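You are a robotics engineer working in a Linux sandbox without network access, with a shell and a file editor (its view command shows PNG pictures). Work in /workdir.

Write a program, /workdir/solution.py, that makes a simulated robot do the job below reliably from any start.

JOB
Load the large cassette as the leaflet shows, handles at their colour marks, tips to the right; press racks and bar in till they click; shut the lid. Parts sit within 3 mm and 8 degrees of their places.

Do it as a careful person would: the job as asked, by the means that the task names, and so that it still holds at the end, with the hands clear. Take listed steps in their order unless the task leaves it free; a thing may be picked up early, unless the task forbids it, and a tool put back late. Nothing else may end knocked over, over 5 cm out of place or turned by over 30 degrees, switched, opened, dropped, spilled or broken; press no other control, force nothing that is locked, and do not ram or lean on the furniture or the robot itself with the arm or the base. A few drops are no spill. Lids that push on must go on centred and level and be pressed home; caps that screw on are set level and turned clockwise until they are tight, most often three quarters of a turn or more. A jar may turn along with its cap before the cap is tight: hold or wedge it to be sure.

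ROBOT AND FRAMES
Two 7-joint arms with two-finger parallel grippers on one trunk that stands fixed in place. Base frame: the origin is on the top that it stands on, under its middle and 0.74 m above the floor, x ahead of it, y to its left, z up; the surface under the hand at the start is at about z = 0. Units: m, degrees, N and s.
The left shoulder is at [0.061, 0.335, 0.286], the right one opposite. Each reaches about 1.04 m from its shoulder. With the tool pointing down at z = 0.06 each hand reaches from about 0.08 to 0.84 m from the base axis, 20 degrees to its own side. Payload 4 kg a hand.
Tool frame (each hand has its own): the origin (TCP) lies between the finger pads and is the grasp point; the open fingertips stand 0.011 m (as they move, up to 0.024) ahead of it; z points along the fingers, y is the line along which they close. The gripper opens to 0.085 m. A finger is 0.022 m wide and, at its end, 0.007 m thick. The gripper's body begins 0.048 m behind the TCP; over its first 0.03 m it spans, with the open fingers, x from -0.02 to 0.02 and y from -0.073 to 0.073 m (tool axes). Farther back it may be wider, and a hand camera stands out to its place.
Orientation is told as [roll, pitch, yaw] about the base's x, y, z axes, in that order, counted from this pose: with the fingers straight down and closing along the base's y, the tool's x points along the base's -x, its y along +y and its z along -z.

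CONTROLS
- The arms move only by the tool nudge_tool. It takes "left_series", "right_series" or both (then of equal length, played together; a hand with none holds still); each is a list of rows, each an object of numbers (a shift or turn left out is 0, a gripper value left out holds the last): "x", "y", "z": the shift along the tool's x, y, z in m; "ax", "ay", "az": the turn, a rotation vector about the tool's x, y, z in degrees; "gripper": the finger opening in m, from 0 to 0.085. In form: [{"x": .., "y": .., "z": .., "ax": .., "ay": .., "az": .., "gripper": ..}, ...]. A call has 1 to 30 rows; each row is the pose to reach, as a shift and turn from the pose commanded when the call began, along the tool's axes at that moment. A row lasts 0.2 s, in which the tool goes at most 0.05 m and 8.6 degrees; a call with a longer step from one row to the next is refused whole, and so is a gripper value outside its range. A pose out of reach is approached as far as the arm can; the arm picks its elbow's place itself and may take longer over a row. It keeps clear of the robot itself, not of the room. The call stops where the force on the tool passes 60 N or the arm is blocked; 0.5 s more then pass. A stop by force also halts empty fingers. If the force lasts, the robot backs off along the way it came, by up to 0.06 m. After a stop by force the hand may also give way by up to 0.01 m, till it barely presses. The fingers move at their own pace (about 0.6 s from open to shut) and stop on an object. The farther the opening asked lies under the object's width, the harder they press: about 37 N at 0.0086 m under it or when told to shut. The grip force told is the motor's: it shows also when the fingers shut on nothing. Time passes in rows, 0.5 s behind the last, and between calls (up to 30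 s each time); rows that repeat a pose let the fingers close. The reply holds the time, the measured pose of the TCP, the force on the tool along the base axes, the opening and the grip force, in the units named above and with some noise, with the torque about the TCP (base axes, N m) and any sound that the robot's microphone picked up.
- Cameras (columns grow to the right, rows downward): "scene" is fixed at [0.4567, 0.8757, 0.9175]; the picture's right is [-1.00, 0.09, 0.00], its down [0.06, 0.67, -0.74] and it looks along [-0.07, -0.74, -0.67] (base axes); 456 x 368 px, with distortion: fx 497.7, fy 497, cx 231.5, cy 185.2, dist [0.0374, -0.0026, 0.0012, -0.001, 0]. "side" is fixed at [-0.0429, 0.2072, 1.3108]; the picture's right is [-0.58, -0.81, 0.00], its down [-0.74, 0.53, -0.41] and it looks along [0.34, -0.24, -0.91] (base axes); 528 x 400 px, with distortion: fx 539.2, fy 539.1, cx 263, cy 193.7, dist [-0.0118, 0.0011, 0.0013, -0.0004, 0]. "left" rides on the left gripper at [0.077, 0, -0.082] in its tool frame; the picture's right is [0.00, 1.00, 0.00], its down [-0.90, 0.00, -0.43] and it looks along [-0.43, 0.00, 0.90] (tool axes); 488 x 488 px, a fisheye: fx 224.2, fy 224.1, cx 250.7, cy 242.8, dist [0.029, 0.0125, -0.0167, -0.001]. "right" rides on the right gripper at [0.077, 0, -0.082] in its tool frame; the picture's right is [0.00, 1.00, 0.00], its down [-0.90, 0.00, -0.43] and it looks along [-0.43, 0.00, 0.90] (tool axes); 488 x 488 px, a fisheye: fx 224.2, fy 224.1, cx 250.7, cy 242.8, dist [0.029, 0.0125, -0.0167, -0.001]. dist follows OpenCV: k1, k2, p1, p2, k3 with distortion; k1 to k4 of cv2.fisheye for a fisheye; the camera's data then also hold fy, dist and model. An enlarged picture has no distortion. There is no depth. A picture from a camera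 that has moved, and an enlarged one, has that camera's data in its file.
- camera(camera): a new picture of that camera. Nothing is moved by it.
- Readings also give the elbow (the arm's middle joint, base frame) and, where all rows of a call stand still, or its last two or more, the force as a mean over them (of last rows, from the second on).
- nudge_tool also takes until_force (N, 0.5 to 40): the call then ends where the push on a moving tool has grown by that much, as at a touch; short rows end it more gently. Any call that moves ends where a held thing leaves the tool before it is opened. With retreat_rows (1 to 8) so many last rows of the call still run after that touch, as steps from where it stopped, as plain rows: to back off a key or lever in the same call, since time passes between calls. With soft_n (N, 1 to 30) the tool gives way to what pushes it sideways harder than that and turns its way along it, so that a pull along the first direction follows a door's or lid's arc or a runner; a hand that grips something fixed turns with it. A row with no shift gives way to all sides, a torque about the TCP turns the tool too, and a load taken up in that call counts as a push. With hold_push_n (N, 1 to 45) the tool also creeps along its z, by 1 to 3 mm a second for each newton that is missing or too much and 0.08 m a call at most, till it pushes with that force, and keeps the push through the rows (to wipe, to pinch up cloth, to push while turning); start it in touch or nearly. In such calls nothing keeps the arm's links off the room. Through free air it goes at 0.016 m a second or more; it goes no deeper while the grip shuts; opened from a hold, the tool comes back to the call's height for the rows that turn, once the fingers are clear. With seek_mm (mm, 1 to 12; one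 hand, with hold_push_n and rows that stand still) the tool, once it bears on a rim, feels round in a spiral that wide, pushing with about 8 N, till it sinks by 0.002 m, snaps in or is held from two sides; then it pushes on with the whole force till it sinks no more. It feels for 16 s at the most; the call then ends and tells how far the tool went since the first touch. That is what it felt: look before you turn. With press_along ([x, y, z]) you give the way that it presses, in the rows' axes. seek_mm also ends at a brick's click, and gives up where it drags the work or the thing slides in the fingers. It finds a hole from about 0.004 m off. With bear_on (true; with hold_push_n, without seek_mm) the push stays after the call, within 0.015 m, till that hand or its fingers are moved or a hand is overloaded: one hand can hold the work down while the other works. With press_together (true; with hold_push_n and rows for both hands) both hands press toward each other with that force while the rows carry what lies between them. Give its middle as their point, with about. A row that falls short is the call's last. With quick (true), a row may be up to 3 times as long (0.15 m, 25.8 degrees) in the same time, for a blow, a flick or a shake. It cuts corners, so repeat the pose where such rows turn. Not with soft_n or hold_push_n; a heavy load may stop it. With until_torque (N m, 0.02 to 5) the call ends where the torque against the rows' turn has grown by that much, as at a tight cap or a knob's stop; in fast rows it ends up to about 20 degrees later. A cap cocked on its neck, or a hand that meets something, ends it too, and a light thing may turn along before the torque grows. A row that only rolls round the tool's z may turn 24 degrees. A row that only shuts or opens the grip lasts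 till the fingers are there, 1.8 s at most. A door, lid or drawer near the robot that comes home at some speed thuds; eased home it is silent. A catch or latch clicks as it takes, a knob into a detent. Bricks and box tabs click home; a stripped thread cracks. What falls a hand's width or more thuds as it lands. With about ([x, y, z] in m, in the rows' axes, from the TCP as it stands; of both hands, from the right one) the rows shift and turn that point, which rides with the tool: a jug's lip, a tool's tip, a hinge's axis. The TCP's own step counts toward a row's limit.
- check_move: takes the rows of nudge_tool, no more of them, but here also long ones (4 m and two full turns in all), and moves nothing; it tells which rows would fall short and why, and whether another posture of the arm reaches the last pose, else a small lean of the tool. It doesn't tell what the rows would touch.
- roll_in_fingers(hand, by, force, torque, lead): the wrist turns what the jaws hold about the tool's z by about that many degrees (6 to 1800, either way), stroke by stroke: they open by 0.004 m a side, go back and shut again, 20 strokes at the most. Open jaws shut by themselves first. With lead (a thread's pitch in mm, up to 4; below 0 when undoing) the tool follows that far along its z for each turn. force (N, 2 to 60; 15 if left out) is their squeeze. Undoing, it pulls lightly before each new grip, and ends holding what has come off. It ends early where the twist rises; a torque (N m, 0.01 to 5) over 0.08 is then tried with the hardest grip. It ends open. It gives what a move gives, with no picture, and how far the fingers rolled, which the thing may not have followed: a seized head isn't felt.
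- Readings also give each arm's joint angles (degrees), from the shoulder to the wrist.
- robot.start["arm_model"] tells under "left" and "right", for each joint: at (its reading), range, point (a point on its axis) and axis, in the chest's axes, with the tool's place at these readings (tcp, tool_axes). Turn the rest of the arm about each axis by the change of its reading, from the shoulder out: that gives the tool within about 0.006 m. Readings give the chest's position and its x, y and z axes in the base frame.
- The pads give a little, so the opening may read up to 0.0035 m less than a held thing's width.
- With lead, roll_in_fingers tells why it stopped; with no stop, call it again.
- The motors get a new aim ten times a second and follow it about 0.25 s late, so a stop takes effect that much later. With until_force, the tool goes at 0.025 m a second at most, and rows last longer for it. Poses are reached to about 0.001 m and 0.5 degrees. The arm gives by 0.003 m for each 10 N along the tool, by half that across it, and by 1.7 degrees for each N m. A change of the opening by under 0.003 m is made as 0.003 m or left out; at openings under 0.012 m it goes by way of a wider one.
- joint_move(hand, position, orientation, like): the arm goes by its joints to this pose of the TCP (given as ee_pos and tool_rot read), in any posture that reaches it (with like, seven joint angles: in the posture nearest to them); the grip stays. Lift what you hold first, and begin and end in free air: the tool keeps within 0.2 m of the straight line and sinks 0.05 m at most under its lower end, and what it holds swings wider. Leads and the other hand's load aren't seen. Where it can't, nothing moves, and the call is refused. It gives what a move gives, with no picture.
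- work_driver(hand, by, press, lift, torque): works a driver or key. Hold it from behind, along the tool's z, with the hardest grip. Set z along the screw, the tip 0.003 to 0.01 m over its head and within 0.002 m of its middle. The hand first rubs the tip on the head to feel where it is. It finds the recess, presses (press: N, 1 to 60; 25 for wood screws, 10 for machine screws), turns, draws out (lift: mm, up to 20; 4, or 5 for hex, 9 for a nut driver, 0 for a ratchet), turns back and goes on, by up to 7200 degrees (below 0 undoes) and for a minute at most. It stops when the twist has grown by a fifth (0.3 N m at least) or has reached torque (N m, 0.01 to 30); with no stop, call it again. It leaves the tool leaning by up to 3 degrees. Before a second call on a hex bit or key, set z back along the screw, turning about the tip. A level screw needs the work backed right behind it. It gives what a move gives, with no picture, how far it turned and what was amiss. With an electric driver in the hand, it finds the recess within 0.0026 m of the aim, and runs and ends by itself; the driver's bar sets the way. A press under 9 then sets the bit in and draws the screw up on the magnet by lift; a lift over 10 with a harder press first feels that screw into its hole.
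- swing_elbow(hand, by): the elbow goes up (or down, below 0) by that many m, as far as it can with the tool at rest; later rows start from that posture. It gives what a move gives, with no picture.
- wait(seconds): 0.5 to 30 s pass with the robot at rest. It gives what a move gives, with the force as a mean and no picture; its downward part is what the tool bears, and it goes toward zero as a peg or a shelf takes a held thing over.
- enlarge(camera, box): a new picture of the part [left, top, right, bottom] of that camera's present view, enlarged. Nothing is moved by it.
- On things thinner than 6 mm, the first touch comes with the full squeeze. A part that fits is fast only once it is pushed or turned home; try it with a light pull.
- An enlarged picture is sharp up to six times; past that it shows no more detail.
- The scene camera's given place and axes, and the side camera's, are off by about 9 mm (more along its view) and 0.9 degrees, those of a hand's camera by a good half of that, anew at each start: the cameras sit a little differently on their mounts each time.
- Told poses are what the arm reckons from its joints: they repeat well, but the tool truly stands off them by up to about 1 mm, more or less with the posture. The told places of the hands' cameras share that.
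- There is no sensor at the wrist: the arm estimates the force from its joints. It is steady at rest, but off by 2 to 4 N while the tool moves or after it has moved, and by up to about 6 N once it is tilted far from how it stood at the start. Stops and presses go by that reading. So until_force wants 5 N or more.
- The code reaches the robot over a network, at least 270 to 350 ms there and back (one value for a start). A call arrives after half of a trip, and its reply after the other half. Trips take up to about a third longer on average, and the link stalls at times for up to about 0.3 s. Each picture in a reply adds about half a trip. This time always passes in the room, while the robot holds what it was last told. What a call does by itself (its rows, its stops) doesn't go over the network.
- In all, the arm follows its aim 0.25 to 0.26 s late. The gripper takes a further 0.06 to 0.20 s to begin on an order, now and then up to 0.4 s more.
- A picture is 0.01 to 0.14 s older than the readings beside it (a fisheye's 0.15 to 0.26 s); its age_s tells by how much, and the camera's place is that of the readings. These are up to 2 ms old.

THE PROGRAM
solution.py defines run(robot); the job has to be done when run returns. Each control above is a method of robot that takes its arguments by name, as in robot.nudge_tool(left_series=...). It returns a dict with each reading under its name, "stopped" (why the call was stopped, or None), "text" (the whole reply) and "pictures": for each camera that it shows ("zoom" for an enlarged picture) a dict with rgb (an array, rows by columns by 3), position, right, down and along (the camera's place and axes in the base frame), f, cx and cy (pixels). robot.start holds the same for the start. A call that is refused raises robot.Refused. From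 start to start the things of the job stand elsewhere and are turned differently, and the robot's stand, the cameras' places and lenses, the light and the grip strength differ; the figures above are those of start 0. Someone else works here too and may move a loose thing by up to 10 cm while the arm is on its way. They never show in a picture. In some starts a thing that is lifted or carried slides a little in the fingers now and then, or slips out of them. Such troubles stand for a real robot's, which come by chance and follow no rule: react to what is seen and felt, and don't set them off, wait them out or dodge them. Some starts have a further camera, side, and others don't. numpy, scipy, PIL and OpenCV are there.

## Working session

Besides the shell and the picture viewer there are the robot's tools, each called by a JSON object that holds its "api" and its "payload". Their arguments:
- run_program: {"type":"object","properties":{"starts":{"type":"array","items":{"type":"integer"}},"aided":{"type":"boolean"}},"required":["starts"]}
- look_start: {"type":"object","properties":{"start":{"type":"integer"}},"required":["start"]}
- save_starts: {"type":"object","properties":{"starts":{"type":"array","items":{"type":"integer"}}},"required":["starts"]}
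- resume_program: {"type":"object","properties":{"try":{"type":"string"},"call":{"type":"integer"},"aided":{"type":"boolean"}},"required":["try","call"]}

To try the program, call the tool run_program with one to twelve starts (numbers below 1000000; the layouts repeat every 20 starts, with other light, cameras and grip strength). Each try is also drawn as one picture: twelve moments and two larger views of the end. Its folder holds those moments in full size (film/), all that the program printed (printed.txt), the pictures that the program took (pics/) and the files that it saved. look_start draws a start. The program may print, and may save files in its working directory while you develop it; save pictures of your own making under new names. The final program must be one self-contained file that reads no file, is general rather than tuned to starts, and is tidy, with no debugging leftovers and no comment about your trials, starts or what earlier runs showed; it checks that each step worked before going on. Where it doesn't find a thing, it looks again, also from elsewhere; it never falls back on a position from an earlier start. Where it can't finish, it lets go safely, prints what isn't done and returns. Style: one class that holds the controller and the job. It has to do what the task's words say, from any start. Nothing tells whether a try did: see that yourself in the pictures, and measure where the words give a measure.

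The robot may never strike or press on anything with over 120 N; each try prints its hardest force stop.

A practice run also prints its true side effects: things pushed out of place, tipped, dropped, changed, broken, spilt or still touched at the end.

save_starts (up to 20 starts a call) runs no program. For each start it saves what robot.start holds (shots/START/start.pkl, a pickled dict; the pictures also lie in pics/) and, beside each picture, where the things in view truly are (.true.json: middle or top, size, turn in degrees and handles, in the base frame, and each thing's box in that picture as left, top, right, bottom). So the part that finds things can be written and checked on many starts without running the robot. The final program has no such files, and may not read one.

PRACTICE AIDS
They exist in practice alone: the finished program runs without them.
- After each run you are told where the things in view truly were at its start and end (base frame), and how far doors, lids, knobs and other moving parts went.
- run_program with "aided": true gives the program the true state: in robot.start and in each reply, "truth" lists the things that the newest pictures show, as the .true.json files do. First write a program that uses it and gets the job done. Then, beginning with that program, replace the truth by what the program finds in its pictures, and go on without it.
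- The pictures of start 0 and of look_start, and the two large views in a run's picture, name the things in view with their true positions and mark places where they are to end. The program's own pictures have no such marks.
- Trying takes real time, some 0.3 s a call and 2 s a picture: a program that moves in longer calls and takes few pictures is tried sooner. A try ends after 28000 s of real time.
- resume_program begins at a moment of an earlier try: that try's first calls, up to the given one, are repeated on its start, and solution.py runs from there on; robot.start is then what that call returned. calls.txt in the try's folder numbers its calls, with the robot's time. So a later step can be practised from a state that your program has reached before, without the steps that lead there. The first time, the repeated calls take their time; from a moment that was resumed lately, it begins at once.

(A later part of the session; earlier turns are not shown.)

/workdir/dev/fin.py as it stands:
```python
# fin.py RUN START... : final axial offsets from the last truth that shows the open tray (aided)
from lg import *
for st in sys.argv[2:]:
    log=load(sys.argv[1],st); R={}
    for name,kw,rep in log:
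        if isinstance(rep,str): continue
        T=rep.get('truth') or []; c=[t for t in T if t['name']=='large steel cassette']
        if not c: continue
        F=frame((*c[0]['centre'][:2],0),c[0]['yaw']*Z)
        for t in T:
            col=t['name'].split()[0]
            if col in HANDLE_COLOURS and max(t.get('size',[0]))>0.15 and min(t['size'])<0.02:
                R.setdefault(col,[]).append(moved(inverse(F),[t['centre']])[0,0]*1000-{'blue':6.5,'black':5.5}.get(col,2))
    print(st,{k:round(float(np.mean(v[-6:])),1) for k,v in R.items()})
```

```bash
cd /workdir; cat src/c_see.py
```

```text
    # ------------------------------------------------------------------ pictures

    @staticmethod
    def told_eye(picture):
        eye = frame(picture["position"])
        axes = np.array([picture[axis] for axis in ("right", "down", "along")]).T
        eye[:3, :3] = Rotation.from_matrix(axes).as_matrix()
        return eye

    def fisheye_radius(self, angle):
        """Distance from a fisheye picture's centre, in focal lengths, of a ray (in radians)."""
        angle = np.minimum(angle, 1.3)
        return angle * np.polyval(np.r_[self.lens["dist"][::-1], 1], angle ** 2)

    def to_pixels(self, view, rays):
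        aside = length(rays[..., :2])
        if view.fisheye:
            scale = self.fisheye_radius(np.arctan2(aside, rays[..., 2])) / np.maximum(aside, 1e-9)
        else:
            scale = 1 / np.maximum(rays[..., 2], 0.2 * aside + 1e-9)
        return view.centre + view.focal * rays[..., :2] * scale[..., None]

    def eye(self, view):
        return view.told @ self.mount_error

    def project(self, view, points):
        return self.to_pixels(view, moved(inverse(self.eye(view)), points))

    def unproject(self, view, pixels, height):
        """Where the rays through pixels meet a level plane."""
        rays = (pixels - view.centre) / view.focal
        if view.fisheye:
            angles = np.linspace(0, 1.25, 200)
            rays = unit(rays) * np.tan(np.interp(length(rays), self.fisheye_radius(angles),
                                                 angles))[:, None]
        eye = self.eye(view)
        rays = np.c_[rays, np.ones(len(rays))] @ eye[:3, :3].T
        return eye[:3, 3] + rays * ((height - eye[2, 3]) / np.minimum(rays[:, 2], -0.05))[:, None]

    def pixel_size(self, view, point):
        """The length that one pixel spans at a point."""
        ray = moved(inverse(self.eye(view)), [point])[0]
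        return max(length(ray) if view.fisheye else ray[2], 0.02) / view.focal

    def look(self, points=None):
        """A picture from the hand camera: its whole view, or enlarged to hold the points."""
        # A picture is older than the place told with it, so the hand must have come to rest.
        self.note(self.robot.wait(seconds=0.5))
        if points is None:
            picture = self.robot.camera(camera="right")["pictures"]["right"]
        else:
            lens = SimpleNamespace(told=self.tool @ self.mount, fisheye=True, focal=self.lens["f"],
                                   centre=np.array([self.lens["cx"], self.lens["cy"]]))
            pixels = self.project(lens, points)
            pixels = lens.centre + (pixels - lens.centre).clip(-200, (200, 130))
            half = np.clip(np.ptp(pixels, axis=0).max() / 2 + 14, 45, 165)
            middle = ((pixels.min(0) + pixels.max(0)) / 2).clip(half + 20, 467 - half)
            frame_box = np.r_[middle - half, middle + half].round().astype(int).tolist()
            picture = self.robot.enlarge(camera="right", box=frame_box)["pictures"]["zoom"]
        return self.develop(picture)

    def develop(self, picture):
        """A picture at twice its size, with its colours named and what blocks it marked."""
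        rgb = picture["rgb"].astype(np.float32) / 255
        if self.balance is None:
            hue, saturation, value = cv2.split(cv2.cvtColor(rgb, cv2.COLOR_RGB2HSV))
            table = (abs(hue - 140) < 60) & (abs(saturation - 0.2) < 0.14) & (value > 0.35)
            self.balance = (TABLE_RGB / np.median(rgb[table], axis=0)).astype(np.float32)
        rgb = cv2.resize(cv2.GaussianBlur(rgb, (0, 0), 0.5) * self.balance, (976, 976),
                         interpolation=cv2.INTER_CUBIC).clip(0)
        zoom = 976 / len(picture["rgb"])
        view = SimpleNamespace(rgb=rgb, told=self.told_eye(picture), focal=zoom * picture["f"],
                               centre=zoom * (np.array([picture["cx"], picture["cy"]]) + 0.5) - 0.5,
                               fisheye=picture.get("model") == "fisheye")
        blind = np.ones(rgb.shape[:2], np.uint8)
        blind[3:-3, 3:-3] = 0
        if view.fisheye:
            blind[length(np.indices(blind.shape).T - view.centre[::-1]).T > 1.05 * view.focal] = 1
        balls = self.hand_balls(self.reading["right_grip_width"])
        rays = moved(inverse(self.mount @ self.mount_error), balls[:, :3])
        for ray, radius in zip(rays, 1.1 * balls[:, 3] + 0.0012):
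            if ray[2] > 0.5 * radius:
                across = unit(np.cross(ray, X))
                rim = ray + radius * RING @ np.array([across, unit(np.cross(ray, across))])
                cv2.fillConvexPoly(blind, self.to_pixels(view, rim).astype(np.int32), 1)
        view.blind = blind > 0
        hue, saturation, value = cv2.split(cv2.cvtColor(rgb, cv2.COLOR_RGB2HSV))
        value = value / np.percentile(value[~view.blind][::7], 75)
        view.masks = {name: (abs(wrap(hue - middle)) < 14) & (saturation > least) & (value > 0.15)
                      for name, (middle, least) in HUES.items()}
        view.masks["black"] = (value < 0.4) & (saturation < 0.3)
        view.table = (abs(hue - 150) < 14) & (abs(saturation - 0.17) < 0.06) & (value > 0.45)
        return view

    def cover(self, view, solids, extra=0.0):
        """The pixels that solids take up."""
        mask = np.zeros(view.blind.shape, np.uint8)
        for solid in solids:
            ends = corners(solid, extra)
            edges = np.linspace(ends[:, None], ends, 5).reshape(-1, 3)
            cv2.fillConvexPoly(mask, cv2.convexHull(self.project(view, edges).astype(np.int32)), 1)
        return mask > 0

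    def colours(self, view, points):
        """The colours that a view shows at points."""
        pixels = self.project(view, points)
        return np.stack([sample(view.rgb[..., channel], pixels) for channel in range(3)], -1)

    def blocked(self, view):
        """The pixels where the hand or the lid hides the table."""
        if self.cassette is None:
            return view.blind
        return view.blind | self.cover(view, [self.lid_solid()])

    def go_see(self, points, distance, away_from=()):
        """Bring the camera to where it sees all the points well from about that distance.

        It keeps to one side, across the points' length, of the places of the views away_from.
        """
        middle = points.mean(0)
        shifts = np.linspace(-0.6, 0.6, 7) * distance
        spots = grid(shifts, shifts, np.array([1, 1.2, 1.5, 1.9]) * distance, [0], [0],
                     np.arange(0, 360, 30))
        spots[:, :3] += middle
        poses = self.poses_at(spots)
        poses[:, :3, 3] -= poses[:, :3, :3] @ self.mount[:3, 3]
        eyes = spots[:, None, :3]
        rays = unit((points - eyes) @ poses[:, :3, :3])
        hidden = ((rays @ self.mount[:3, 2] < 0.66) | (-rays[..., 0] > 0.53 * rays[..., 2]))
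        if self.cassette is not None:
            lid = self.lid_solid()
            near, far = moved(inverse(lid.pose), eyes), moved(inverse(lid.pose), points)
            crossing = far + (near - far) * (far[:, 2] / (far[:, 2] - near[..., 2]))[..., None]
            hidden |= (near[..., 2] * far[:, 2] < 0) & (abs(crossing) < lid.half + 0.008).all(-1)
        costs = (20 * hidden.mean(1) + 3 * length(spots[:, :3] - middle) / distance
                 + 4 * length(spots[:, :2] - middle[:2]) / distance
                 + 2 * length(poses[:, :3, 3] - self.tool[:3, 3]) + (self.twist(poses) / 130) ** 4
                 + abs(self.twist(poses) - self.twist(self.tool)) / 150)
        across = np.linalg.svd((points - middle)[:, :2])[2][1]
        for view in away_from:
            costs += 10 * (abs((spots[:, :2] - view.told[:2, 3]) @ across) < 0.28 * distance)
        costs += 50 * (self.room_distance(poses[:, :3, 3]) < 0.03)
        stage = poses, self.laden_balls(), self.solids(without=self.held)
        self.travel(poses[self.easiest(costs, [stage], 0.015)[0]])

    # ------------------------------------------------------------------ finding the parts

    def silhouette(self, view, shape, pose):
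        mask = np.zeros(view.blind.shape, np.uint8)
        pixels = np.rint(16 * self.project(view, moved(pose, shape.vertices))).astype(np.int32)
        for face in shape.faces:
            cv2.fillPoly(mask, [pixels[face]], 1, shift=4)
        if shape is HANDLE and (inverse(pose) @ self.eye(view))[0, 3] > shape.half[0]:
            mask[self.silhouette(view, COLLAR, pose) > 0] = 0
        return mask

    def overlap(self, part, pose, view, mask, blocked):
        """How well a part covers the coloured pixels about it (0 to 1), and how much is in view."""
        outline = self.silhouette(view, part.shape, pose)
        left, top, width, height = cv2.boundingRect(outline)
        reach = int(min(0.006 / self.pixel_size(view, pose[:3, 3]), 60)) + 1
        window = np.s_[max(top - reach, 0):top + height + reach,
                       max(left - reach, 0):left + width + reach]
        inside, clear = outline[window] > 0, ~blocked[window]
        spill = (mask[window] & grown(inside, reach) & ~inside).sum()
        spill *= 0.4 if part.colour == "black" else 1
        spine = moved(pose, np.outer(np.linspace(-1, 1, 21), part.shape.half * X))
        return ((inside & mask[window]).sum() / max((inside & clear).sum() + spill, 1),
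                1 - lookup(blocked, self.project(view, spine)).mean())

    def layer(self, part, pose, view):
        """A view, with the pixels that may show a part near a pose and those that tell nothing."""
        blocked = view.blind if part is self.held or part.shape is TAB else self.blocked(view)
        blocked = blocked | self.cover(view, self.lookalikes(part), 0.001)
        mask = view.masks[part.colour]
        if part.colour == "black":
            # Slots and most shadows are as dark as the handle, but narrower.
            radius = 0.003 / self.pixel_size(view, pose[:3, 3])
            mask = mask & grown(~grown(~(mask | blocked), radius), radius)
        return view, mask & ~blocked, blocked

    def best_slide(self, part, pose, layers, slide):
        """The shift along a part, up to slide either way, that lays its length on its colour."""
        places, shifts = np.arange(-0.18, 0.18, 0.00025), np.linspace(-slide, slide, 81)
        rear, front = (end(part.shape.vertices[:, 0]) + shifts[:, None] for end in (min, max))
        scores = -abs(shifts)
        for view, _, blocked in layers:
            pixels = self.project(view, moved(pose, np.outer(places, X)))
            votes = (2.0 * lookup(view.masks[part.colour], pixels) - 1) * ~lookup(blocked, pixels)
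            eye = (inverse(pose) @ self.eye(view))[:3, 3]
            slant = abs(places - eye[0]) * 0.004 / length(eye[1:])
            if part.shape is HANDLE:
                slant[(places > 0) & (places < eye[0])] *= -1  # The steel collar hides that end.
            covered = (places + slant > rear) & (places - slant < front)
            scores += covered @ (votes * length(np.gradient(pixels, axis=0)))
        return shifts[scores.argmax()]

    def fit(self, part, guess, views, slack, slide=0.0):
        """Fit a part's outline to its colour in the views, from a guess.

        The guess may be off along the part by the length slide, and else by about slack (three
        shifts and three turns). Returns the pose, its overlap and the share of it in view.
        """
        layers = [self.layer(part, guess, view) for view in views]
        fields = []
        for view, mask, blocked in layers:
            outside, inside = (cv2.distanceTransform(side.astype(np.uint8), cv2.DIST_L2, 5)
                               for side in (~mask, mask | blocked))
            field = np.where(mask, 0.5 - inside, outside - 0.5).clip(-300, 300)
            fields.append(cv2.GaussianBlur(field, (0, 0), 1) * self.pixel_size(view, guess[:3, 3]))

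        def misfit(change):
            trial, fringe = guess @ frame(change[:3], change[3:6]), change[6]
            return np.concatenate([sample(field, self.project(view, moved(trial, rim))) + fringe
                                   for view, field, rim in zip(views, fields, rims)])

        if part.shape is HANDLE:
            # Its outline tells nothing of its roll, and less of its place along x than its ends do.
            slack = np.multiply(slack, (0.01, 1, 1, 0.01, 1, 1))
        step, pose = np.zeros(7), guess
        for noise in (0.004, 0.002, 0.001, 0.0005, 0.0003):
            if noise == 0.002:
                guess = guess @ frame((step[0] + self.best_slide(part, pose, layers, slide)) * X)
                step[0] = 0
                pose = guess @ frame(step[:3], step[3:6])
            rims = []
            for view, _, blocked in layers:
                outline = cv2.morphologyEx(self.silhouette(view, part.shape, pose),
                                           cv2.MORPH_GRADIENT, np.ones((3, 3))) > 0
                pixels = self.project(view, moved(pose, part.shape.rims))
                rims.append(part.shape.rims[lookup(outline & ~grown(blocked, 4), pixels)])
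            step = settle(misfit, np.r_[slack, 0.0004], noise, step)
            pose = guess @ frame(step[:3], step[3:6])
        if part.shape is HANDLE:
            pose = pose @ frame(self.best_slide(part, pose, layers, 0.004) * X)
        overlaps, shares = np.array([self.overlap(part, pose, *layer) for layer in layers]).T
        return pose, np.average(overlaps, weights=shares + 1e-6), shares.mean()

    def lookalikes(self, part):
        """What may be mistaken for a part, or hide it."""
        others = [self.bar] if part.shape is HANDLE else self.racks if part.shape is RACK else []
        solids = [solid for other in others if other is not part and other.pose is not None
                  and (part.shape is RACK or other.seat is not None)
                  for solid in self.part_solids(other)]
        if part.shape is HANDLE:
            row = ROWS[self.marks.index(part.colour)]
            solids.append(box(self.cassette, (MARK_X, row, FLOOR), (0.013, 0.008, 0.0005)))
        if part.colour == "black":
            solids += self.walls()
        return solids

    def blobs(self, view, mask, height, least, most):
        """Patches of a mask whose area lies between least and most, as points on a level plane."""
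        count, labels, stats, middles = cv2.connectedComponentsWithStats(mask.astype(np.uint8))
        for label, middle in enumerate(self.unproject(view, middles[1:], height), 1):
            area = stats[label, cv2.CC_STAT_AREA] * self.pixel_size(view, middle) ** 2
            if least < area < most and length(middle[:2] - view.told[:2, 3]) < view.told[2, 3]:
                yield self.unproject(view, np.argwhere(labels == label)[:, ::-1], height)

    def sightings(self, part, view):
        """Poses and overlaps of the things in a view that look like a part."""
        mask = view.masks[part.colour] & ~self.blocked(view)
        mask &= ~self.cover(view, self.lookalikes(part), 0.002)
        for points in self.blobs(view, mask, 0.012, 3e-4, 5e-3):
            spread, axes = np.linalg.eigh(np.cov(points[:, :2].T))
            width, extent = np.sqrt(12 * spread.clip(0))
            if extent > max(3 * width, 0.045) and extent < 0.24:
                guess = frame(points.mean(0), bearing(axes[:, 1]) * Z)
                slide = abs(part.shape.half[0] - extent / 2) + 0.004
                yield self.fit_loose(part, guess, [view], 0.012, slide)

    def fit_loose(self, part, guess, views, shift, slide):
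        """Fit a part that may lie on any of its sides, and be off by about shift from a guess."""
        slack = (shift, shift, shift, 1, 4, 4)
        rolls = (0, 90, -90, 180) if part.shape is RACK else (0,)
        return max((self.fit(part, guess @ about(X, roll), views, slack, slide) for roll in rolls),
                   key=lambda fitted: fitted[1])

    def spot(self, part, views):
        """Where in the views a part may lie: up to three poses, the likeliest first."""
        akin = [other.pose[:3, 3] for other in self.parts
                if other.shape is part.shape and other.pose is not None
                and (other is part or part.shape is HANDLE)]
        found = [(overlap * min(1, 0.3 + share), pose) for view in views
                 for pose, overlap, share in self.sightings(part, view)
                 if -0.02 < pose[2, 3] < 0.07 and overlap > 0.5]
        twins = [solid for rack in self.racks if rack.pose is not None and rack.seat is None
                 and part.shape is RACK and rack is not part for solid in self.part_solids(rack)]
        poses = []
        for _, pose in sorted(found, key=lambda entry: min(
                [length(entry[1][:3, 3] - spot) for spot in akin], default=0) - entry[0]):
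            if part.shape is HANDLE and part.pose is not None and pose[:3, 0] @ part.pose[:3, 0] < 0:
                pose = pose @ about(Z, 180)
            if (all(length(pose[:2, 3] - other[:2, 3]) > 0.03 for other in poses)
                    and self.distance(pose[:3, 3], twins) > 0.025):
                poses.append(pose)
        return poses[:3]

    @staticmethod
    def attitude(part, pose):
        """The quarter turn about its length in which a part lies; 0 is upright."""
        return 0 if part.shape is HANDLE else 90 * round(roll_of(pose) / 90)

    @staticmethod
    def level_slack(pose):
        """How far a part may be from a guess whose height and tilt are known."""
        upward = abs(pose[2, :3])
        return np.r_[0.006 * (1.001 - upward), 4 * (upward + 0.001)]

    def measure(self, part, views, search=False, least_share=0.3):
        """Refine a loose part's pose from close views; False if it isn't about there.

        A part that seems to lie level on the table, the rest or its seat is taken to do so.
        """
        pose, overlap, share = self.fit_loose(part, part.pose, views, 0.006, 0.012)
        for guess in self.spot(part, views)[:1] if search and overlap < 0.9 else ():
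            rival = self.fit_loose(part, guess, views, 0.006, 0)
            near = length(rival[0][:2, 3] - pose[:2, 3]) < 0.05
            if rival[1] > overlap + 0.03 and (near or overlap < 0.7):
                pose, overlap, share = rival
        level = about(Z, bearing(pose[:3, 0])) @ about(X, self.attitude(part, pose))
        heights = [abs(level[2, :3]) @ part.shape.half]
        if part.shape is HANDLE or self.in_tray(part):
            heights.append(part.seat_height)
        height = min(heights, key=lambda height: abs(height - pose[2, 3]))
        # In the tray, nothing but its seat can hold a part at about that height.
        tilt, loss = (0.14, 0.2) if self.in_tray(part) else (0.06, 0.06)
        sunken = moved(pose, part.shape.vertices)[:, 2].min() < -0.003
        if sunken or (abs(pose[2, 0]) < tilt and abs(height - pose[2, 3]) < 0.006):
            level[:3, 3] = *pose[:2, 3], height
            laid = self.fit(part, level, views, self.level_slack(level))
            if sunken or laid[1] > overlap - loss:
                pose, overlap, share = laid
        found = overlap > 0.62 and share > least_share
        if found:
            part.pose = pose @ about(X, -roll_of(pose) if part.shape is HANDLE else 0)
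        return found

    def find_tip(self, part, views):
        """Turn an instrument's frame round if its steel tip shows at the other end."""
        contrasts = []
        for end in (1, -1):
            strip = moved(part.pose, grid(end * np.arange(0.063, 0.083, 0.001),
                                          np.arange(-12, 13) * 0.0006, [0]))
            seen = []
            for view in views:
                colours = self.colours(view, strip).reshape(-1, 25, 3)
                ridge = np.minimum(length(colours[:, 7:18] - colours[:, :11]),
                                   length(colours[:, 7:18] - colours[:, 14:]))
                if lookup(self.blocked(view), self.project(view, strip)).mean() < 0.3:
                    seen.append(np.median(ridge.max(1)))
            contrasts.append(np.mean(seen or [0.065]))
        if contrasts[1] > max(1.5 * contrasts[0], 0.06):
            part.pose = part.pose @ about(Z, 180)

    # ------------------------------------------------------------------ finding the cassette

    def spot_cassette(self, views):
        """Find the row of colour marks, and with it the cassette and the marks' order."""
        marks = grid(MARK_X + np.array([-0.008, 0, 0.008]), ROWS, (-0.004, 0.004))
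        marks = np.c_[marks[:, 0], marks[:, 1] + marks[:, 2], np.full(36, FLOOR)]
        gaps = grid([MARK_X], np.arange(-4, 5) * 0.025, [FLOOR])
        floor = grid(np.linspace(-0.05, 0.08, 6), ROWS, [FLOOR])
        best = 0
        for view in views:
            spots = []
            for colour in HANDLE_COLOURS[1:]:
                for points in self.blobs(view, view.masks[colour] & ~view.blind, FLOOR, 1e-4, 3e-3):
                    points = points[::len(points) // 400 + 1]
                    crowd = np.exp(-(length(points[:, None] - points) / 0.012) ** 2).sum(1)
                    spots.append(points[crowd.argmax()])
            poses = [frame(first * (1, 1, 0), (bearing(second - first) - 90) * Z)
                     @ frame((-MARK_X, -row, 0))
                     for first, second in itertools.permutations(spots, 2)
                     if 0.04 < length(second - first) < 0.135 for row in ROWS[:4]]
            if not poses:
                continue
            poses = np.array(poses)
            masks = np.stack([view.masks[colour] & ~view.blind for colour in HANDLE_COLOURS], -1)
            shares = lookup(masks, self.project(view, moved(poses, marks)))
            shares = shares.reshape(-1, 3, 6, 2, 6).mean((1, 3))
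            scores = (np.minimum(shares.max(1).sum(1), shares.max(2).sum(1))
                      - 3 * lookup(masks, self.project(view, moved(poses, gaps))).any(-1).mean(1)
                      - 3 * lookup(view.table, self.project(view, moved(poses, floor))).mean(1))
            index = scores.argmax()
            if scores[index] > max(best, 3):
                best, self.cassette = scores[index], poses[index]
                order = max(itertools.permutations(range(6)),
                            key=lambda colours: shares[index, range(6), colours].sum())
                if not any(part.done for part in self.parts):
                    self.marks = tuple(HANDLE_COLOURS[colour] for colour in order)
        return best > 0

    def fit_cassette(self, views, calibrate=False, pads=()):
        """Fit the cassette to the edges of its marks and slots.

        To calibrate is to fit the camera's mount as well, also to any pads (views and poses).
        Returns the share of the edges in view that then show their contrast, in the worst view.
        """
        clutter = [solid for part in self.parts if part.pose is not None
                   for solid in self.part_solids(part)] + self.cassette_solids()[1:]
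        slack = (0.01, 0.01, 5) + ((0.005, 0.005, 0.008, 0.7, 0.7, 0.7) if calibrate else ())
        cassette, mount_error, step = self.cassette, self.mount_error, np.zeros(len(slack))

        def misfit(change):
            self.cassette = cassette @ frame((change[0], change[1], 0), change[2] * Z)
            if calibrate:
                self.mount_error = mount_error @ frame(change[3:6], change[6:])
            targets = [(view, self.cassette) for view in views] + list(pads)
            return np.concatenate([
                ((self.project(view, moved(pose, points)) - pixels) * normals).sum(1)
                for (view, pose), (points, pixels, normals) in zip(targets, found)])

        hidden = [grown(view.blind, 6) | self.cover(view, clutter, 0.0005) for view in views]
        for reach in (0.016, 0.006, 0.002, 0.0012):
            points = moved(self.cassette, EDGES[:, :3])
            edges = [EDGES[~lookup(mask, self.project(view, points))]
                     for view, mask in zip(views, hidden)]
            found = [self.find_edges(view, self.cassette, seen, reach, by_colour=reach > 0.003)
                     for view, seen in zip(views, edges)]
            found += [self.find_edges(view, pad, PAD_EDGES, min(2 * reach, 0.009))
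                      for view, pad in pads]
            step = settle(misfit, slack, reach / 6, step)
            misfit(step)
        return min(map(self.sharp_share, views, edges))

    def sharp_share(self, view, edges):
        """The share of some edges of the cassette's floor that show where they are expected."""
        inner, outer = (self.colours(view, moved(self.cassette, edges[:, :3] + side * edges[:, 3:]))
                        for side in (-0.002, 0.002))
        contrast = np.where(edges[:, 0] < -0.065, length(outer - inner), (outer - inner).sum(1))
        return (contrast > 0.12 * outer.sum(1)).sum() / max(len(edges), 60)

    def find_edges(self, view, pose, edges, reach, by_colour=False):
        """Seek edges that lie in a frame's xy plane, by their contrast or by the marks' colours.

        Returns their points, their pixels, and normals that turn pixel differences into lengths.
        """
        offsets = np.linspace(-reach, reach, 25)
        points = moved(pose, edges[:, None, :3] + offsets[:, None] * edges[:, None, 3:])
        tracks = self.project(view, points)
        on_mark = edges[:, :1] < -0.065
        if by_colour:
            rows = abs(edges[:, 1:2] - ROWS).argmin(1)
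            inside = np.array([lookup(view.masks[colour], tracks) & (colour != "black")
                               for colour in self.marks])[rows, range(len(edges))]
            strength = -np.gradient(1.0 * inside, axis=1) * on_mark
        else:
            slopes = np.gradient(self.colours(view, points), axis=1)
            strength = np.where(on_mark, length(slopes), slopes.sum(-1))
        strength = ndimage.gaussian_filter1d(strength, 1, axis=1)
        rows, peak = np.arange(len(edges)), strength[:, 1:-1].argmax(1) + 1
        before, top, after = (strength[rows, peak + shift] for shift in (-1, 0, 1))
        fine = ((after - before) / np.maximum(2 * (2 * top - before - after), 1e-6)).clip(-1, 1)
        stride = (tracks[:, -1] - tracks[:, 0]) / 24
        beside = moved(pose, edges[:, :3] + 1e-4 * np.cross(edges[:, 3:], Z))
        normals = (self.project(view, beside) - tracks[:, 12])[:, ::-1] * (1, -1)
        normals *= (reach / 12 / ((normals * stride).sum(1) + 1e-12))[:, None]
        pixels = tracks[rows, peak] + fine[:, None] * stride
        return edges[top > 0, :3], pixels[top > 0], normals[top > 0]
```

```bash
cd /workdir/dev; cat ev.sh sh.sh st.py; ls ../runs | tail -12; ./ev.sh 021 38 0 200 | grep -n -i -A6 "red" | cut -c1-220 | head -50
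```

```text
#!/bin/bash
# ev.sh RUN START [from] [n] : events
grep -n -E ">> (advance|insert|set_a|press|slide|survey|swing)|!! (pick|insert|set_aside|find|shut_lid|review|press_on|slide_along) |seat_error.*-> (inf \[\[|-?0.0(0[2-9]|1))|  plan |heard" /workdir/runs/$1_start$2/trace.txt | sed -E -e 's/ instrument//' -e 's/plan ([a-z ]*) P\([^)]*\) -> plan/plan/' -e 's/seat_error ([a-z ]*) P\([^)]*\) -> [^ ]*/off \1/' -e 's/#([0-9]*) .*(heard.*)/#\1 \2/' -e 's/0\.([0-9]{3})[0-9]/.\1/g' -e 's/([0-9])\.[0-9]([ )])/\1\2/g' -e 's/seat=P\(([^ ]*) [^ ]* [^ ]* (y[^ ]*) [^ ]* (r[^)]*)\)/seat \1 \2 \3/' -e 's/ +/ /g' -e 's/, /,/g' | awk -F: -v a=${3:-0} '$1>=a' | head -${4:-60} | cut -c1-130
#!/bin/bash
# sh.sh RUN START from to : compact trace lines
sed -n "$3,$4p" /workdir/runs/$1_start$2/trace.txt | grep -v "enlarge\|camera" | sed -e 's/q \[[^]]*\]//' -e 's/instrument//' -e 's/stopped in row \([0-9]*\) (right hand): \(.\{0,30\}\)[^|]*/STOP\1 \2/' -e 's/right hand out of reach[^|]*/oor/' -e 's/, /,/g' -e 's/ nudge//' | cut -c1-${5:-150}
# helper: state after survey + calibration from a log
from lg import *
def state(run,st):
    log=load(run,st); s=CassetteLoader(Stub(log[0][2]))
    pics=[n for n,e in enumerate(log) if e[0] in('camera','enlarge')]
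    L=views_of(log,s,set(pics[:9])); s.reading=L[8].reading; s.survey_views=L[:5]; s.spot_cassette(L[:5])
    for part in reversed(s.parts): part.pose=next(iter(s.spot(part,s.survey_views)),None)
    s.place_rest(); s.map_room(); s.fit_cassette(L[5:9],True); s.fit_cassette(L[5:9],True,s.pads())
    return s,log
def P(x,y,z,yaw,roll=0): return frame((x,y,z),yaw*Z)@about(X,roll)
020_start77
020_start81
020_start95
020_start98
021_start102
021_start107
021_start109
021_start113
021_start114
021_start38
021_start65
021_start76
22:303:>> advance [red P(.248 .103 .019 y125 p1 r0)]
23-315: plan c=38 seat -.015 y0 r-14 roll=0 g=P(.015 -.009 .018 y21 p-34 r-145) 
24-327:>> insert []
```

```bash
cd /workdir/dev; python fin.py 021 76 65 102 107 109 113 114; grep -c leant ../runs/021*/trace.txt; cat ../runs/021_start109/printed.txt
```

```text
76 {'blue': -0.7, 'yellow': -1.3, 'red': -1.5, 'green': -0.6, 'purple': -0.7, 'black': -0.3}
65 {'blue': -1.3, 'yellow': -0.7, 'red': 0.4, 'green': -1.4, 'purple': -1.3, 'black': -1.7}
102 {'blue': 0.5, 'yellow': 1.0, 'red': 0.0, 'green': 0.0, 'purple': 0.0, 'black': -1.5}
107 {'blue': 0.2, 'yellow': 1.1, 'red': 0.3, 'green': -0.4, 'purple': -0.1, 'black': -0.2}
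109 {'blue': 0.6, 'yellow': -0.5, 'red': -1.2, 'green': 0.2, 'purple': 1.6, 'black': 0.5}
113 {'blue': 0.9, 'yellow': -0.5, 'red': 0.9, 'green': 0.4, 'purple': 1.8, 'black': -0.5}
114 {'blue': 0.5, 'yellow': -1.0, 'red': 0.0, 'green': -1.0, 'purple': 1.0, 'black': -1.5}
../runs/021_start102/trace.txt:0
../runs/021_start107/trace.txt:0
../runs/021_start109/trace.txt:0
../runs/021_start113/trace.txt:0
../runs/021_start114/trace.txt:0
../runs/021_start38/trace.txt:0
../runs/021_start65/trace.txt:0
../runs/021_start76/trace.txt:0
Setback: the arm fell short
Setback: the arm fell short
Setback: the arm fell short
Setback: the arm fell short
Setback: the arm fell short
The cassette is loaded and shut.
t=819 picks=231111111
```

```bash
cd /workdir/dev; sed -n 300,350p ../runs/021_start38/trace.txt | grep -v "enlarge\|camera" | cut -c1-210; echo; ./ev.sh 021 38 0 30 | grep "plan"
```

```text
   seat_error yellow instrument P(0.4181 -0.1024 0.0190 y-84.3 p-0.0 r-0.0) -> 0.0014 [[1.4, 0.0, -0.0, -0.0, 0.0, 0.1]] 
   measure blue instrument P(0.4427 -0.0984 0.0190 y-84.4 p-0.0 r-0.0) -> True  ov=0.95/0.90
   seat_error blue instrument P(0.4427 -0.0984 0.0190 y-84.4 p-0.0 r-0.0) -> -0.0002 [[-0.2, -0.2, 0.0, -0.0, 0.0, 0.0]] 
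>> advance [red instrument P(0.2489 0.1037 0.0190 y125.1 p1.1 r0.0)]
>> find [red instrument P(0.2489 0.1037 0.0190 y125.1 p1.1 r0.0)]
#232 nudge t=410 [0.1737, 0.1037, 0.1561] [0.0, -0.1, 180.0] F [-0.4, 1.0, 0.4] g 0.0154 q [74, 28, -1, 99, 0, 53, -76] 
   spot red instrument P(0.2489 0.1037 0.0190 y125.1 p1.1 r0.0) -> [P(0.2699 0.1019 0.0053 y125.5 p3.7 r-0.0)]  
   measure red instrument P(0.2694 0.1027 0.0050 y125.2 p0.0 r-0.0) -> True  ov=0.89/1.00
#235 nudge t=414 [0.236, 0.1466, 0.1431] [-0.2, 0.1, 180.0] F [-0.8, 0.0, -0.2] g 0.0154 q [70, 36, 0, 88, 0, 56, -70] 
   measure red instrument P(0.2663 0.1051 0.0190 y125.2 p-0.0 r0.0) -> True  ov=0.91/1.00
   measure purple instrument P(0.2748 0.1226 0.0190 y125.1 p0.1 r0.0) -> False  ov=0.58/1.00
   measure green instrument P(0.3708 0.1785 0.0190 y124.9 p0.0 r0.0) -> True  ov=0.88/1.00
   seat_error red instrument P(0.2663 0.1051 0.0190 y-54.8 p0.0 r0.0) -> inf [] 
   plan red instrument P(0.2663 0.1051 0.0190 y-54.8 p0.0 r0.0) -> plan c=38.0 seat=P(-0.0150 0.0125 0.0190 y0.0 p0.0 r-14.0) roll=0 g=P(0.0154 -0.0096 0.0181 y21.5 p-34.6 r-145.2)  
>> pick [red instrument P(0.2663 0.1051 0.0190 y-54.8 p0.0 r0.0)]
#238 nudge t=421 [0.2718, 0.0437, 0.0773] [-34.8, -34.6, 146.7] F [-3.4, 1.4, 2.0] g 0.0154 q [-9, 64, -61, 137, -18, -20, -48] 
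#239 swing t=426 [0.2723, 0.0437, 0.0772] [-34.8, -34.5, 146.8] F [-2.1, 1.3, 1.1] g 0.0154 q [31, 42, 0, 139, 64, -47, -140] right hand out of reach, approached as far as the arm can: row 1
#240 nudge t=427 [0.2722, 0.0437, 0.0772] [-34.8, -34.5, 146.7] F [-2.3, 1.3, 1.0] g 0.0211 q [31, 42, 0, 139, 64, -47, -140] 
#243 nudge t=430 [0.2685, 0.0654, 0.0571] [-34.8, -34.6, 146.8] F [-2.5, 1.7, 1.4] g 0.0211 q [36, 46, 0, 137, 58, -48, -138] 
#244 nudge t=433 [0.2657, 0.0874, 0.0374] [-34.8, -34.6, 146.8] F [-1.8, -0.1, 1.8] g 0.0211 q [39, 49, -1, 134, 54, -49, -136] 
#245 nudge t=434 [0.2659, 0.0872, 0.0374] [-34.8, -34.5, 146.7] F [-1.7, 0.0, 1.8] g 0.0096 q [39, 49, -1, 134, 53, -49, -136] 
#246 nudge t=436 [0.2692, 0.0581, 0.0762] [-34.7, -34.5, 146.7] F [-2.2, 0.8, 0.8] g 0.0096 q [34, 42, -1, 138, 62, -46, -141] 
   check_grasp  -> . in tool P(-0.0017 -0.0003 -0.0254 y179.5 p40.1 r-27.6) ov=0.79/0.76
>> insert []
#249 nudge t=442 [0.393, -0.1191, 0.0975] [-18.2, -38.7, 107.5] F [-2.3, 0.2, 0.9] g 0.0096 q [23, 36, 29, 136, 91, -58, -176] 
   check_grasp  -> . in tool P(-0.0020 0.0002 -0.0242 y179.7 p39.9 r-27.7) ov=0.82/0.76
   fit_cassette  -> 0.9645 P(0.3825 -0.1194 0.0000 y-84.5 p0.0 r0.0) 
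#252 nudge t=446 [0.3904, -0.1183, 0.0594] [-17.6, -38.4, 106.7] F [-2.5, 0.7, 2.1] g 0.0096 q [21, 43, 27, 136, 83, -59, -167] 
#253 nudge t=448 [0.3901, -0.1175, 0.0394] [-17.7, -38.5, 106.9] F [-3.7, 1.2, 7.0] g 0.0096 q [21, 47, 27, 136, 80, -61, -163] 
#254 nudge t=450 [0.39, -0.1175, 0.0374] [-17.7, -38.5, 107.4] F [-2.0, 1.7, 3.0] g 0.0157 q [21, 48, 27, 136, 80, -61, -163] 
#255 nudge t=452 [0.3878, -0.1305, 0.0526] [-17.8, -38.5, 107.3] F [-2.3, 2.1, 2.6] g 0.0157 q [19, 45, 28, 137, 84, -61, -165] 
#256 nudge t=453 [0.3845, -0.1498, 0.0755] [-17.9, -38.4, 107.3] F [-2.1, 1.7, 1.9] g 0.0157 q [18, 41, 31, 137, 91, -61, -167] 
#257 nudge t=456 [0.3839, -0.1504, 0.1575] [-18.0, -38.4, 107.3] F [-2.2, 0.5, 1.4] g 0.0157 q [49, 64, 98, 135, 103, -117, -176] right hand out of reach, approached as far as the arm can: row 3 (row 3: joint 6
#258 nudge t=457 [0.3825, -0.1525, 0.167] [-18.5, -38.5, 107.8] F [-2.8, 1.3, 1.8] g 0.0157 q [49, 62, 99, 135, 104, -117, -175] right hand out of reach, approached as far as the arm can: row 1 (row 1: joint 6,
#259 nudge t=458 [0.3806, -0.1537, 0.1753] [-19.0, -38.7, 108.1] F [-1.5, 1.5, 0.1] g 0.0157 q [49, 61, 100, 135, 105, -117, -175] right hand out of reach, approached as far as the arm can: row 1 (row 1: joint 
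#260 nudge t=459 [0.3805, -0.1546, 0.1797] [-19.2, -38.7, 108.6] F [-2.2, 0.9, 1.0] g 0.0157 q [49, 60, 100, 134, 106, -117, -175] right hand out of reach, approached as far as the arm can: row 1 (row 1: joint 
#261 nudge t=460 [0.3796, -0.1554, 0.1844] [-19.1, -38.7, 108.6] F [-2.6, 1.1, 1.4] g 0.0157 q [50, 60, 101, 134, 107, -117, -176] right hand out of reach, approached as far as the arm can: row 1 (row 1: joint 
#262 nudge t=461 [0.3787, -0.1562, 0.1895] [-19.7, -38.9, 109.0] F [-2.7, 0.8, 1.4] g 0.0157 q [50, 59, 101, 134, 107, -117, -176] right hand out of reach, approached as far as the arm can: row 1 (row 1: joint 
#263 nudge t=462 [0.3781, -0.1568, 0.1936] [-19.7, -38.9, 109.0] F [-2.1, 0.8, 1.1] g 0.0157 q [50, 58, 102, 134, 108, -117, -176] right hand out of reach, approached as far as the arm can: row 1 (row 1: joint 
#264 nudge t=463 [0.3774, -0.1576, 0.1973] [-20.3, -39.1, 109.3] F [-1.6, 1.1, 1.4] g 0.0157 q [50, 58, 102, 134, 108, -118, -175] right hand out of reach, approached as far as the arm can: row 1 (row 1: joint 
#265 nudge t=464 [0.3764, -0.1595, 0.2053] [-20.9, -39.2, 110.2] F [-2.4, 0.9, 1.4] g 0.0157 q [50, 57, 103, 134, 110, -118, -175] right hand out of reach, approached as far as the arm can: row 1 (row 1: joint 
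#266 nudge t=466 [0.375, -0.1604, 0.2091] [-20.9, -39.2, 110.2] F [-1.8, 0.5, 1.3] g 0.0157 q [50, 56, 103, 134, 110, -117, -175] right hand out of reach, approached as far as the arm can: row 1 (row 1: joint 6
#267 nudge t=467 [0.3742, -0.1611, 0.2113] [-20.8, -39.2, 110.2] F [-1.6, 0.7, 1.6] g 0.0157 q [50, 56, 104, 134, 111, -117, -176] right hand out of reach, approached as far as the arm can: row 1 (row 1: joint 
#268 nudge t=468 [0.3732, -0.1614, 0.2157] [-21.7, -39.0, 110.8] F [-1.9, 0.7, 1.1] g 0.0157 q [50, 55, 104, 134, 111, -117, -175] right hand out of reach, approached as far as the arm can: row 1 (row 1: joint 
#269 nudge t=469 [0.3725, -0.1623, 0.2196] [-21.7, -39.0, 110.8] F [-2.2, 0.8, 1.1] g 0.0157 q [51, 54, 105, 134, 112, -117, -176] right hand out of reach, approached as far as the arm can: row 1 (row 1: joint 
#270 nudge t=470 [0.3717, -0.1633, 0.2227] [-22.2, -39.2, 111.6] F [-2.5, 0.4, 0.9] g 0.0157 q [50, 54, 105, 133, 112, -117, -175] right hand out of reach, approached as far as the arm can: row 1 (row 1: joint 

46: plan c=2 seat=None roll=-23 g=P(-.000 -.024 .014 y135 p90 r135) 
82: plan c=0 seat -.037 y-90 r0 roll=0 g=P(.000 .000 .022 y180 p0 r180) 
126: plan c=1 seat .037 y-90 r0 roll=0 g=P(.000 .000 .022 y180 p0 r180) 
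176: plan c=8 seat -.015 y0 r0 roll=0 g=P(-.035 .000 .021 y-0 p-20 r180) 
220: plan c=2 seat -.015 y0 r7 roll=0 g=P(.005 -.009 .018 y175 p-8 r151) 
267: plan c=0 seat -.015 y0 r0 roll=0 g=P(.010 -.002 .018 y180 p0 r173) 
315: plan c=38 seat -.015 y0 r-14 roll=0 g=P(.015 -.009 .018 y21 p-34 r-145) 
```

```bash
cd /workdir/dev; ./ev.sh 021 109 0 40; grep -n -i "reach\|short\|limit" ../runs/021_start109/trace.txt | cut -c1-260 | head -20
```

```text
9:>> survey []
47:>> advance [first rack P(.152 -.564 .008 y105 p-0 r90)]
56: plan c=2 seat=None roll=18 g=P(-.000 .021 .018 y-90 p80 r-180) 
67:>> set_aside []
80:>> advance [first rack P(.650 -.595 .008 y0 p0 r0)]
89: plan c=0 seat -.037 y-90 r0 roll=0 g=P(.000 .000 .022 y-0 p0 r180) 
101:>> insert []
114:#98 heard: snap
126:>> advance [second rack P(.180 -.383 .008 y119 p-0 r89)]
135: plan c=9 seat=None roll=90 g=P(-.012 .024 .000 y-150 p-0 r-90) 
147:>> set_aside []
157:>> advance [second rack P(.265 -.385 .006 y90 p0 r90)]
166: plan c=0 seat=None roll=18 g=P(-.000 .021 .018 y-90 p80 r-180) 
177:>> set_aside []
188:>> advance [second rack P(.650 -.245 .008 y180 p0 r0)]
197: plan c=0 seat .037 y-90 r0 roll=0 g=P(.000 .000 .022 y180 p0 r180) 
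208:>> insert []
221:#186 heard: snap
233:>> advance [black P(.323 -.010 .019 y74 p-2 r0)]
248: plan c=5 seat -.015 y0 r-7 roll=0 g=P(-.008 .002 .021 y-177 p-19 r-172) 
259:>> insert []
279:>> advance [blue P(.352 -.028 .019 y73 p-0 r-0)]
292: plan c=2 seat -.015 y0 r7 roll=0 g=P(.010 -.008 .016 y180 p0 r152) 
303:>> insert []
324:>> advance [yellow P(.414 -.046 .019 y73 p-0 r0)]
336: plan c=0 seat -.015 y0 r0 roll=0 g=P(.010 -.002 .018 y180 p0 r173) 
347:>> insert []
370:>> advance [red P(.259 -.001 .019 y73 p0 r-0)]
381: plan c=0 seat -.015 y0 r0 roll=0 g=P(.010 -.002 .018 y180 p0 r173) 
392:>> insert []
417:>> advance [green P(.383 -.037 .019 y73 p0 r0)]
427: plan c=0 seat -.015 y0 r0 roll=0 g=P(.010 -.002 .018 y180 p0 r173) 
438:>> insert []
465:>> advance [purple P(.290 -.010 .019 y73 p-0 r0)]
474: plan c=0 seat -.015 y0 r0 roll=0 g=P(.005 .000 .020 y180 p-10 r180) 
485:>> insert []
514:>> advance [holding bar P(.385 -.561 .008 y-151 p4 r-1)]
523: plan c=0 seat .000 y-90 r0 roll=0 g=P(.004 .000 .022 y-0 p-10 r180) 
537:>> insert []
583:>> advance [holding bar P(.436 -.315 .026 y103 p0 r-0)]
1:#1 nudge t=1 [0.4348, -0.6141, 0.2836] [0.0, 0.0, 0.0] F [0.4, -0.3, 0.2] g 0.0853 q [-26, 23, 17, 82, -7, 76, -136] left hand out of reach, approached as far as the arm can: row 3 (row 3: joint 6 at its end (1 is at the shoulder); short by 0.023 m and 0.0 d
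2:#2 nudge t=2 [0.4348, -0.6141, 0.2835] [0.0, 0.0, 0.0] F [0.4, -0.2, 0.3] g 0.0853 q [-26, 23, 17, 82, -7, 76, -136] left hand out of reach, approached as far as the arm can: row 1 (row 1: joint 6 at its end (1 is at the shoulder); short by 0.019 m and 0.0 d
3:#3 nudge t=4 [0.4348, -0.6141, 0.2835] [0.0, 0.0, 0.0] F [0.3, -0.3, 0.1] g 0.0853 q [-26, 23, 17, 82, -7, 76, -136] left hand out of reach, approached as far as the arm can: row 1 (row 1: joint 6 at its end (1 is at the shoulder); short by 0.015 m and 0.0 d
4:#4 nudge t=5 [0.4349, -0.6141, 0.2835] [0.0, 0.0, 0.0] F [0.5, -0.4, 0.0] g 0.0853 q [-26, 23, 17, 82, -7, 76, -136] left hand out of reach, approached as far as the arm can: row 1 (row 1: joint 6 at its end (1 is at the shoulder); short by 0.012 m and 0.0 d
5:#5 nudge t=6 [0.4348, -0.6141, 0.2835] [0.0, 0.0, 0.0] F [0.5, 0.0, 0.1] g 0.0853 q [-26, 23, 17, 82, -7, 76, -136] left hand out of reach, approached as far as the arm can: row 1 (row 1: joint 6 at its end (1 is at the shoulder); short by 0.008 m and 0.0 de
71:#61 swing t=125 [0.5718, -0.575, 0.3004] [27.7, 40.0, 126.3] F [-0.3, -0.3, -1.4] g 0.0143 q [1, 34, 6, 80, 47, 73, -77] right hand out of reach, approached as far as the arm can: row 1
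92:#77 swing t=153 [0.6513, -0.5906, 0.0912] [-0.3, -0.2, -179.6] F [0.1, 0.1, 0.7] g 0.0184 q [-28, 58, -11, 53, 10, 70, 19] right hand out of reach, approached as far as the arm can: row 1
104:#89 swing t=175 [0.4741, -0.314, 0.0982] [0.0, 0.3, -75.9] F [-0.1, -0.6, -0.4] g 0.0119 q [-8, 32, -14, 109, 11, 41, 92] right hand out of reach, approached as far as the arm can: row 1
210:#176 swing t=318 [0.4013, -0.3301, 0.0988] [0.0, -0.1, 104.7] F [-0.4, -1.7, -0.3] g 0.0119 q [20, 25, 26, 124, -19, 35, -55] right hand out of reach, approached as far as the arm can: row 1
526:#385 swing t=667 [0.4027, -0.5538, 0.1405] [-3.7, -4.0, 71.2] F [0.5, -1.1, -1.2] g 0.0149 q [-11, 27, 35, 111, -28, 48, -46] right hand out of reach, approached as far as the arm can: row 1
528:#387 swing t=672 [0.3735, -0.5678, 0.0861] [0.0, -9.9, 27.6] F [-0.3, -1.5, 0.1] g 0.0149 q [-34, 29, 14, 119, -30, 34, -81] right hand out of reach, approached as far as the arm can: row 1
```

```bash
cd /workdir/dev; cat tk.py; python tk.py 021 109 0 2000 cassette | cut -c1-150 | head -20; python tk.py 021 114 0 2000 cassette | cut -c1-150 | head; ./ev.sh 021 109 530 30
```

```text
# tk.py RUN START from to word : truth of things (compact, only changes)
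from lg import *
log=load(sys.argv[1],sys.argv[2]); a,b=int(sys.argv[3]),int(sys.argv[4]); word=sys.argv[5]
last=set(); cas=None
for n,(name,kw,rep) in enumerate(log):
    if isinstance(rep,str): continue
    T=rep.get('truth') or []
    for t in T:
        if t['name'].startswith('large steel') and 'cassette' in t['name'] and t['size'][0]>0.2 and t['size'][2]>0.03: cas=frame((*t['centre'][:2],0),t['yaw']*Z)
    if not a<=n<=b: continue
    now=set()
    for t in T:
        if word in t['name']:
            key=(t['name'],tuple(t['centre']),t['yaw'],t['tilt']); now.add(key)
            if key not in last: print(n,t['name'][:18],t['centre'],t['yaw'],t['tilt'],'cas',None if cas is None else np.round(moved(inverse(cas),[t['centre']])[0]*1000,1))
    last|=now
0 large steel casset [0.438, -0.324, 0.018] -166.0 0 cas [ 0. -0. 18.]
0 large steel casset [0.203, -0.046, 0.018] -90.0 0 cas [ 0.  0. 18.]
537:>> insert []
583:>> advance [holding bar P(.436 -.315 .026 y103 p0 r-0)]
594:>> press_on [~]
603:#442 heard: snap
616:>> swing_lid []
628:>> press_on [~]
636:#471 heard: clickTraceback (most recent call last):
  File "/workdir/dev/tk.py", line 14, in <module>
    key=(t['name'],tuple(t['centre']),t['yaw'],t['tilt']); now.add(key)
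                                      ~^^^^^^^
KeyError: 'yaw'
Traceback (most recent call last):
  File "/workdir/dev/tk.py", line 14, in <module>
    key=(t['name'],tuple(t['centre']),t['yaw'],t['tilt']); now.add(key)
                                      ~^^^^^^^
KeyError: 'yaw'
```

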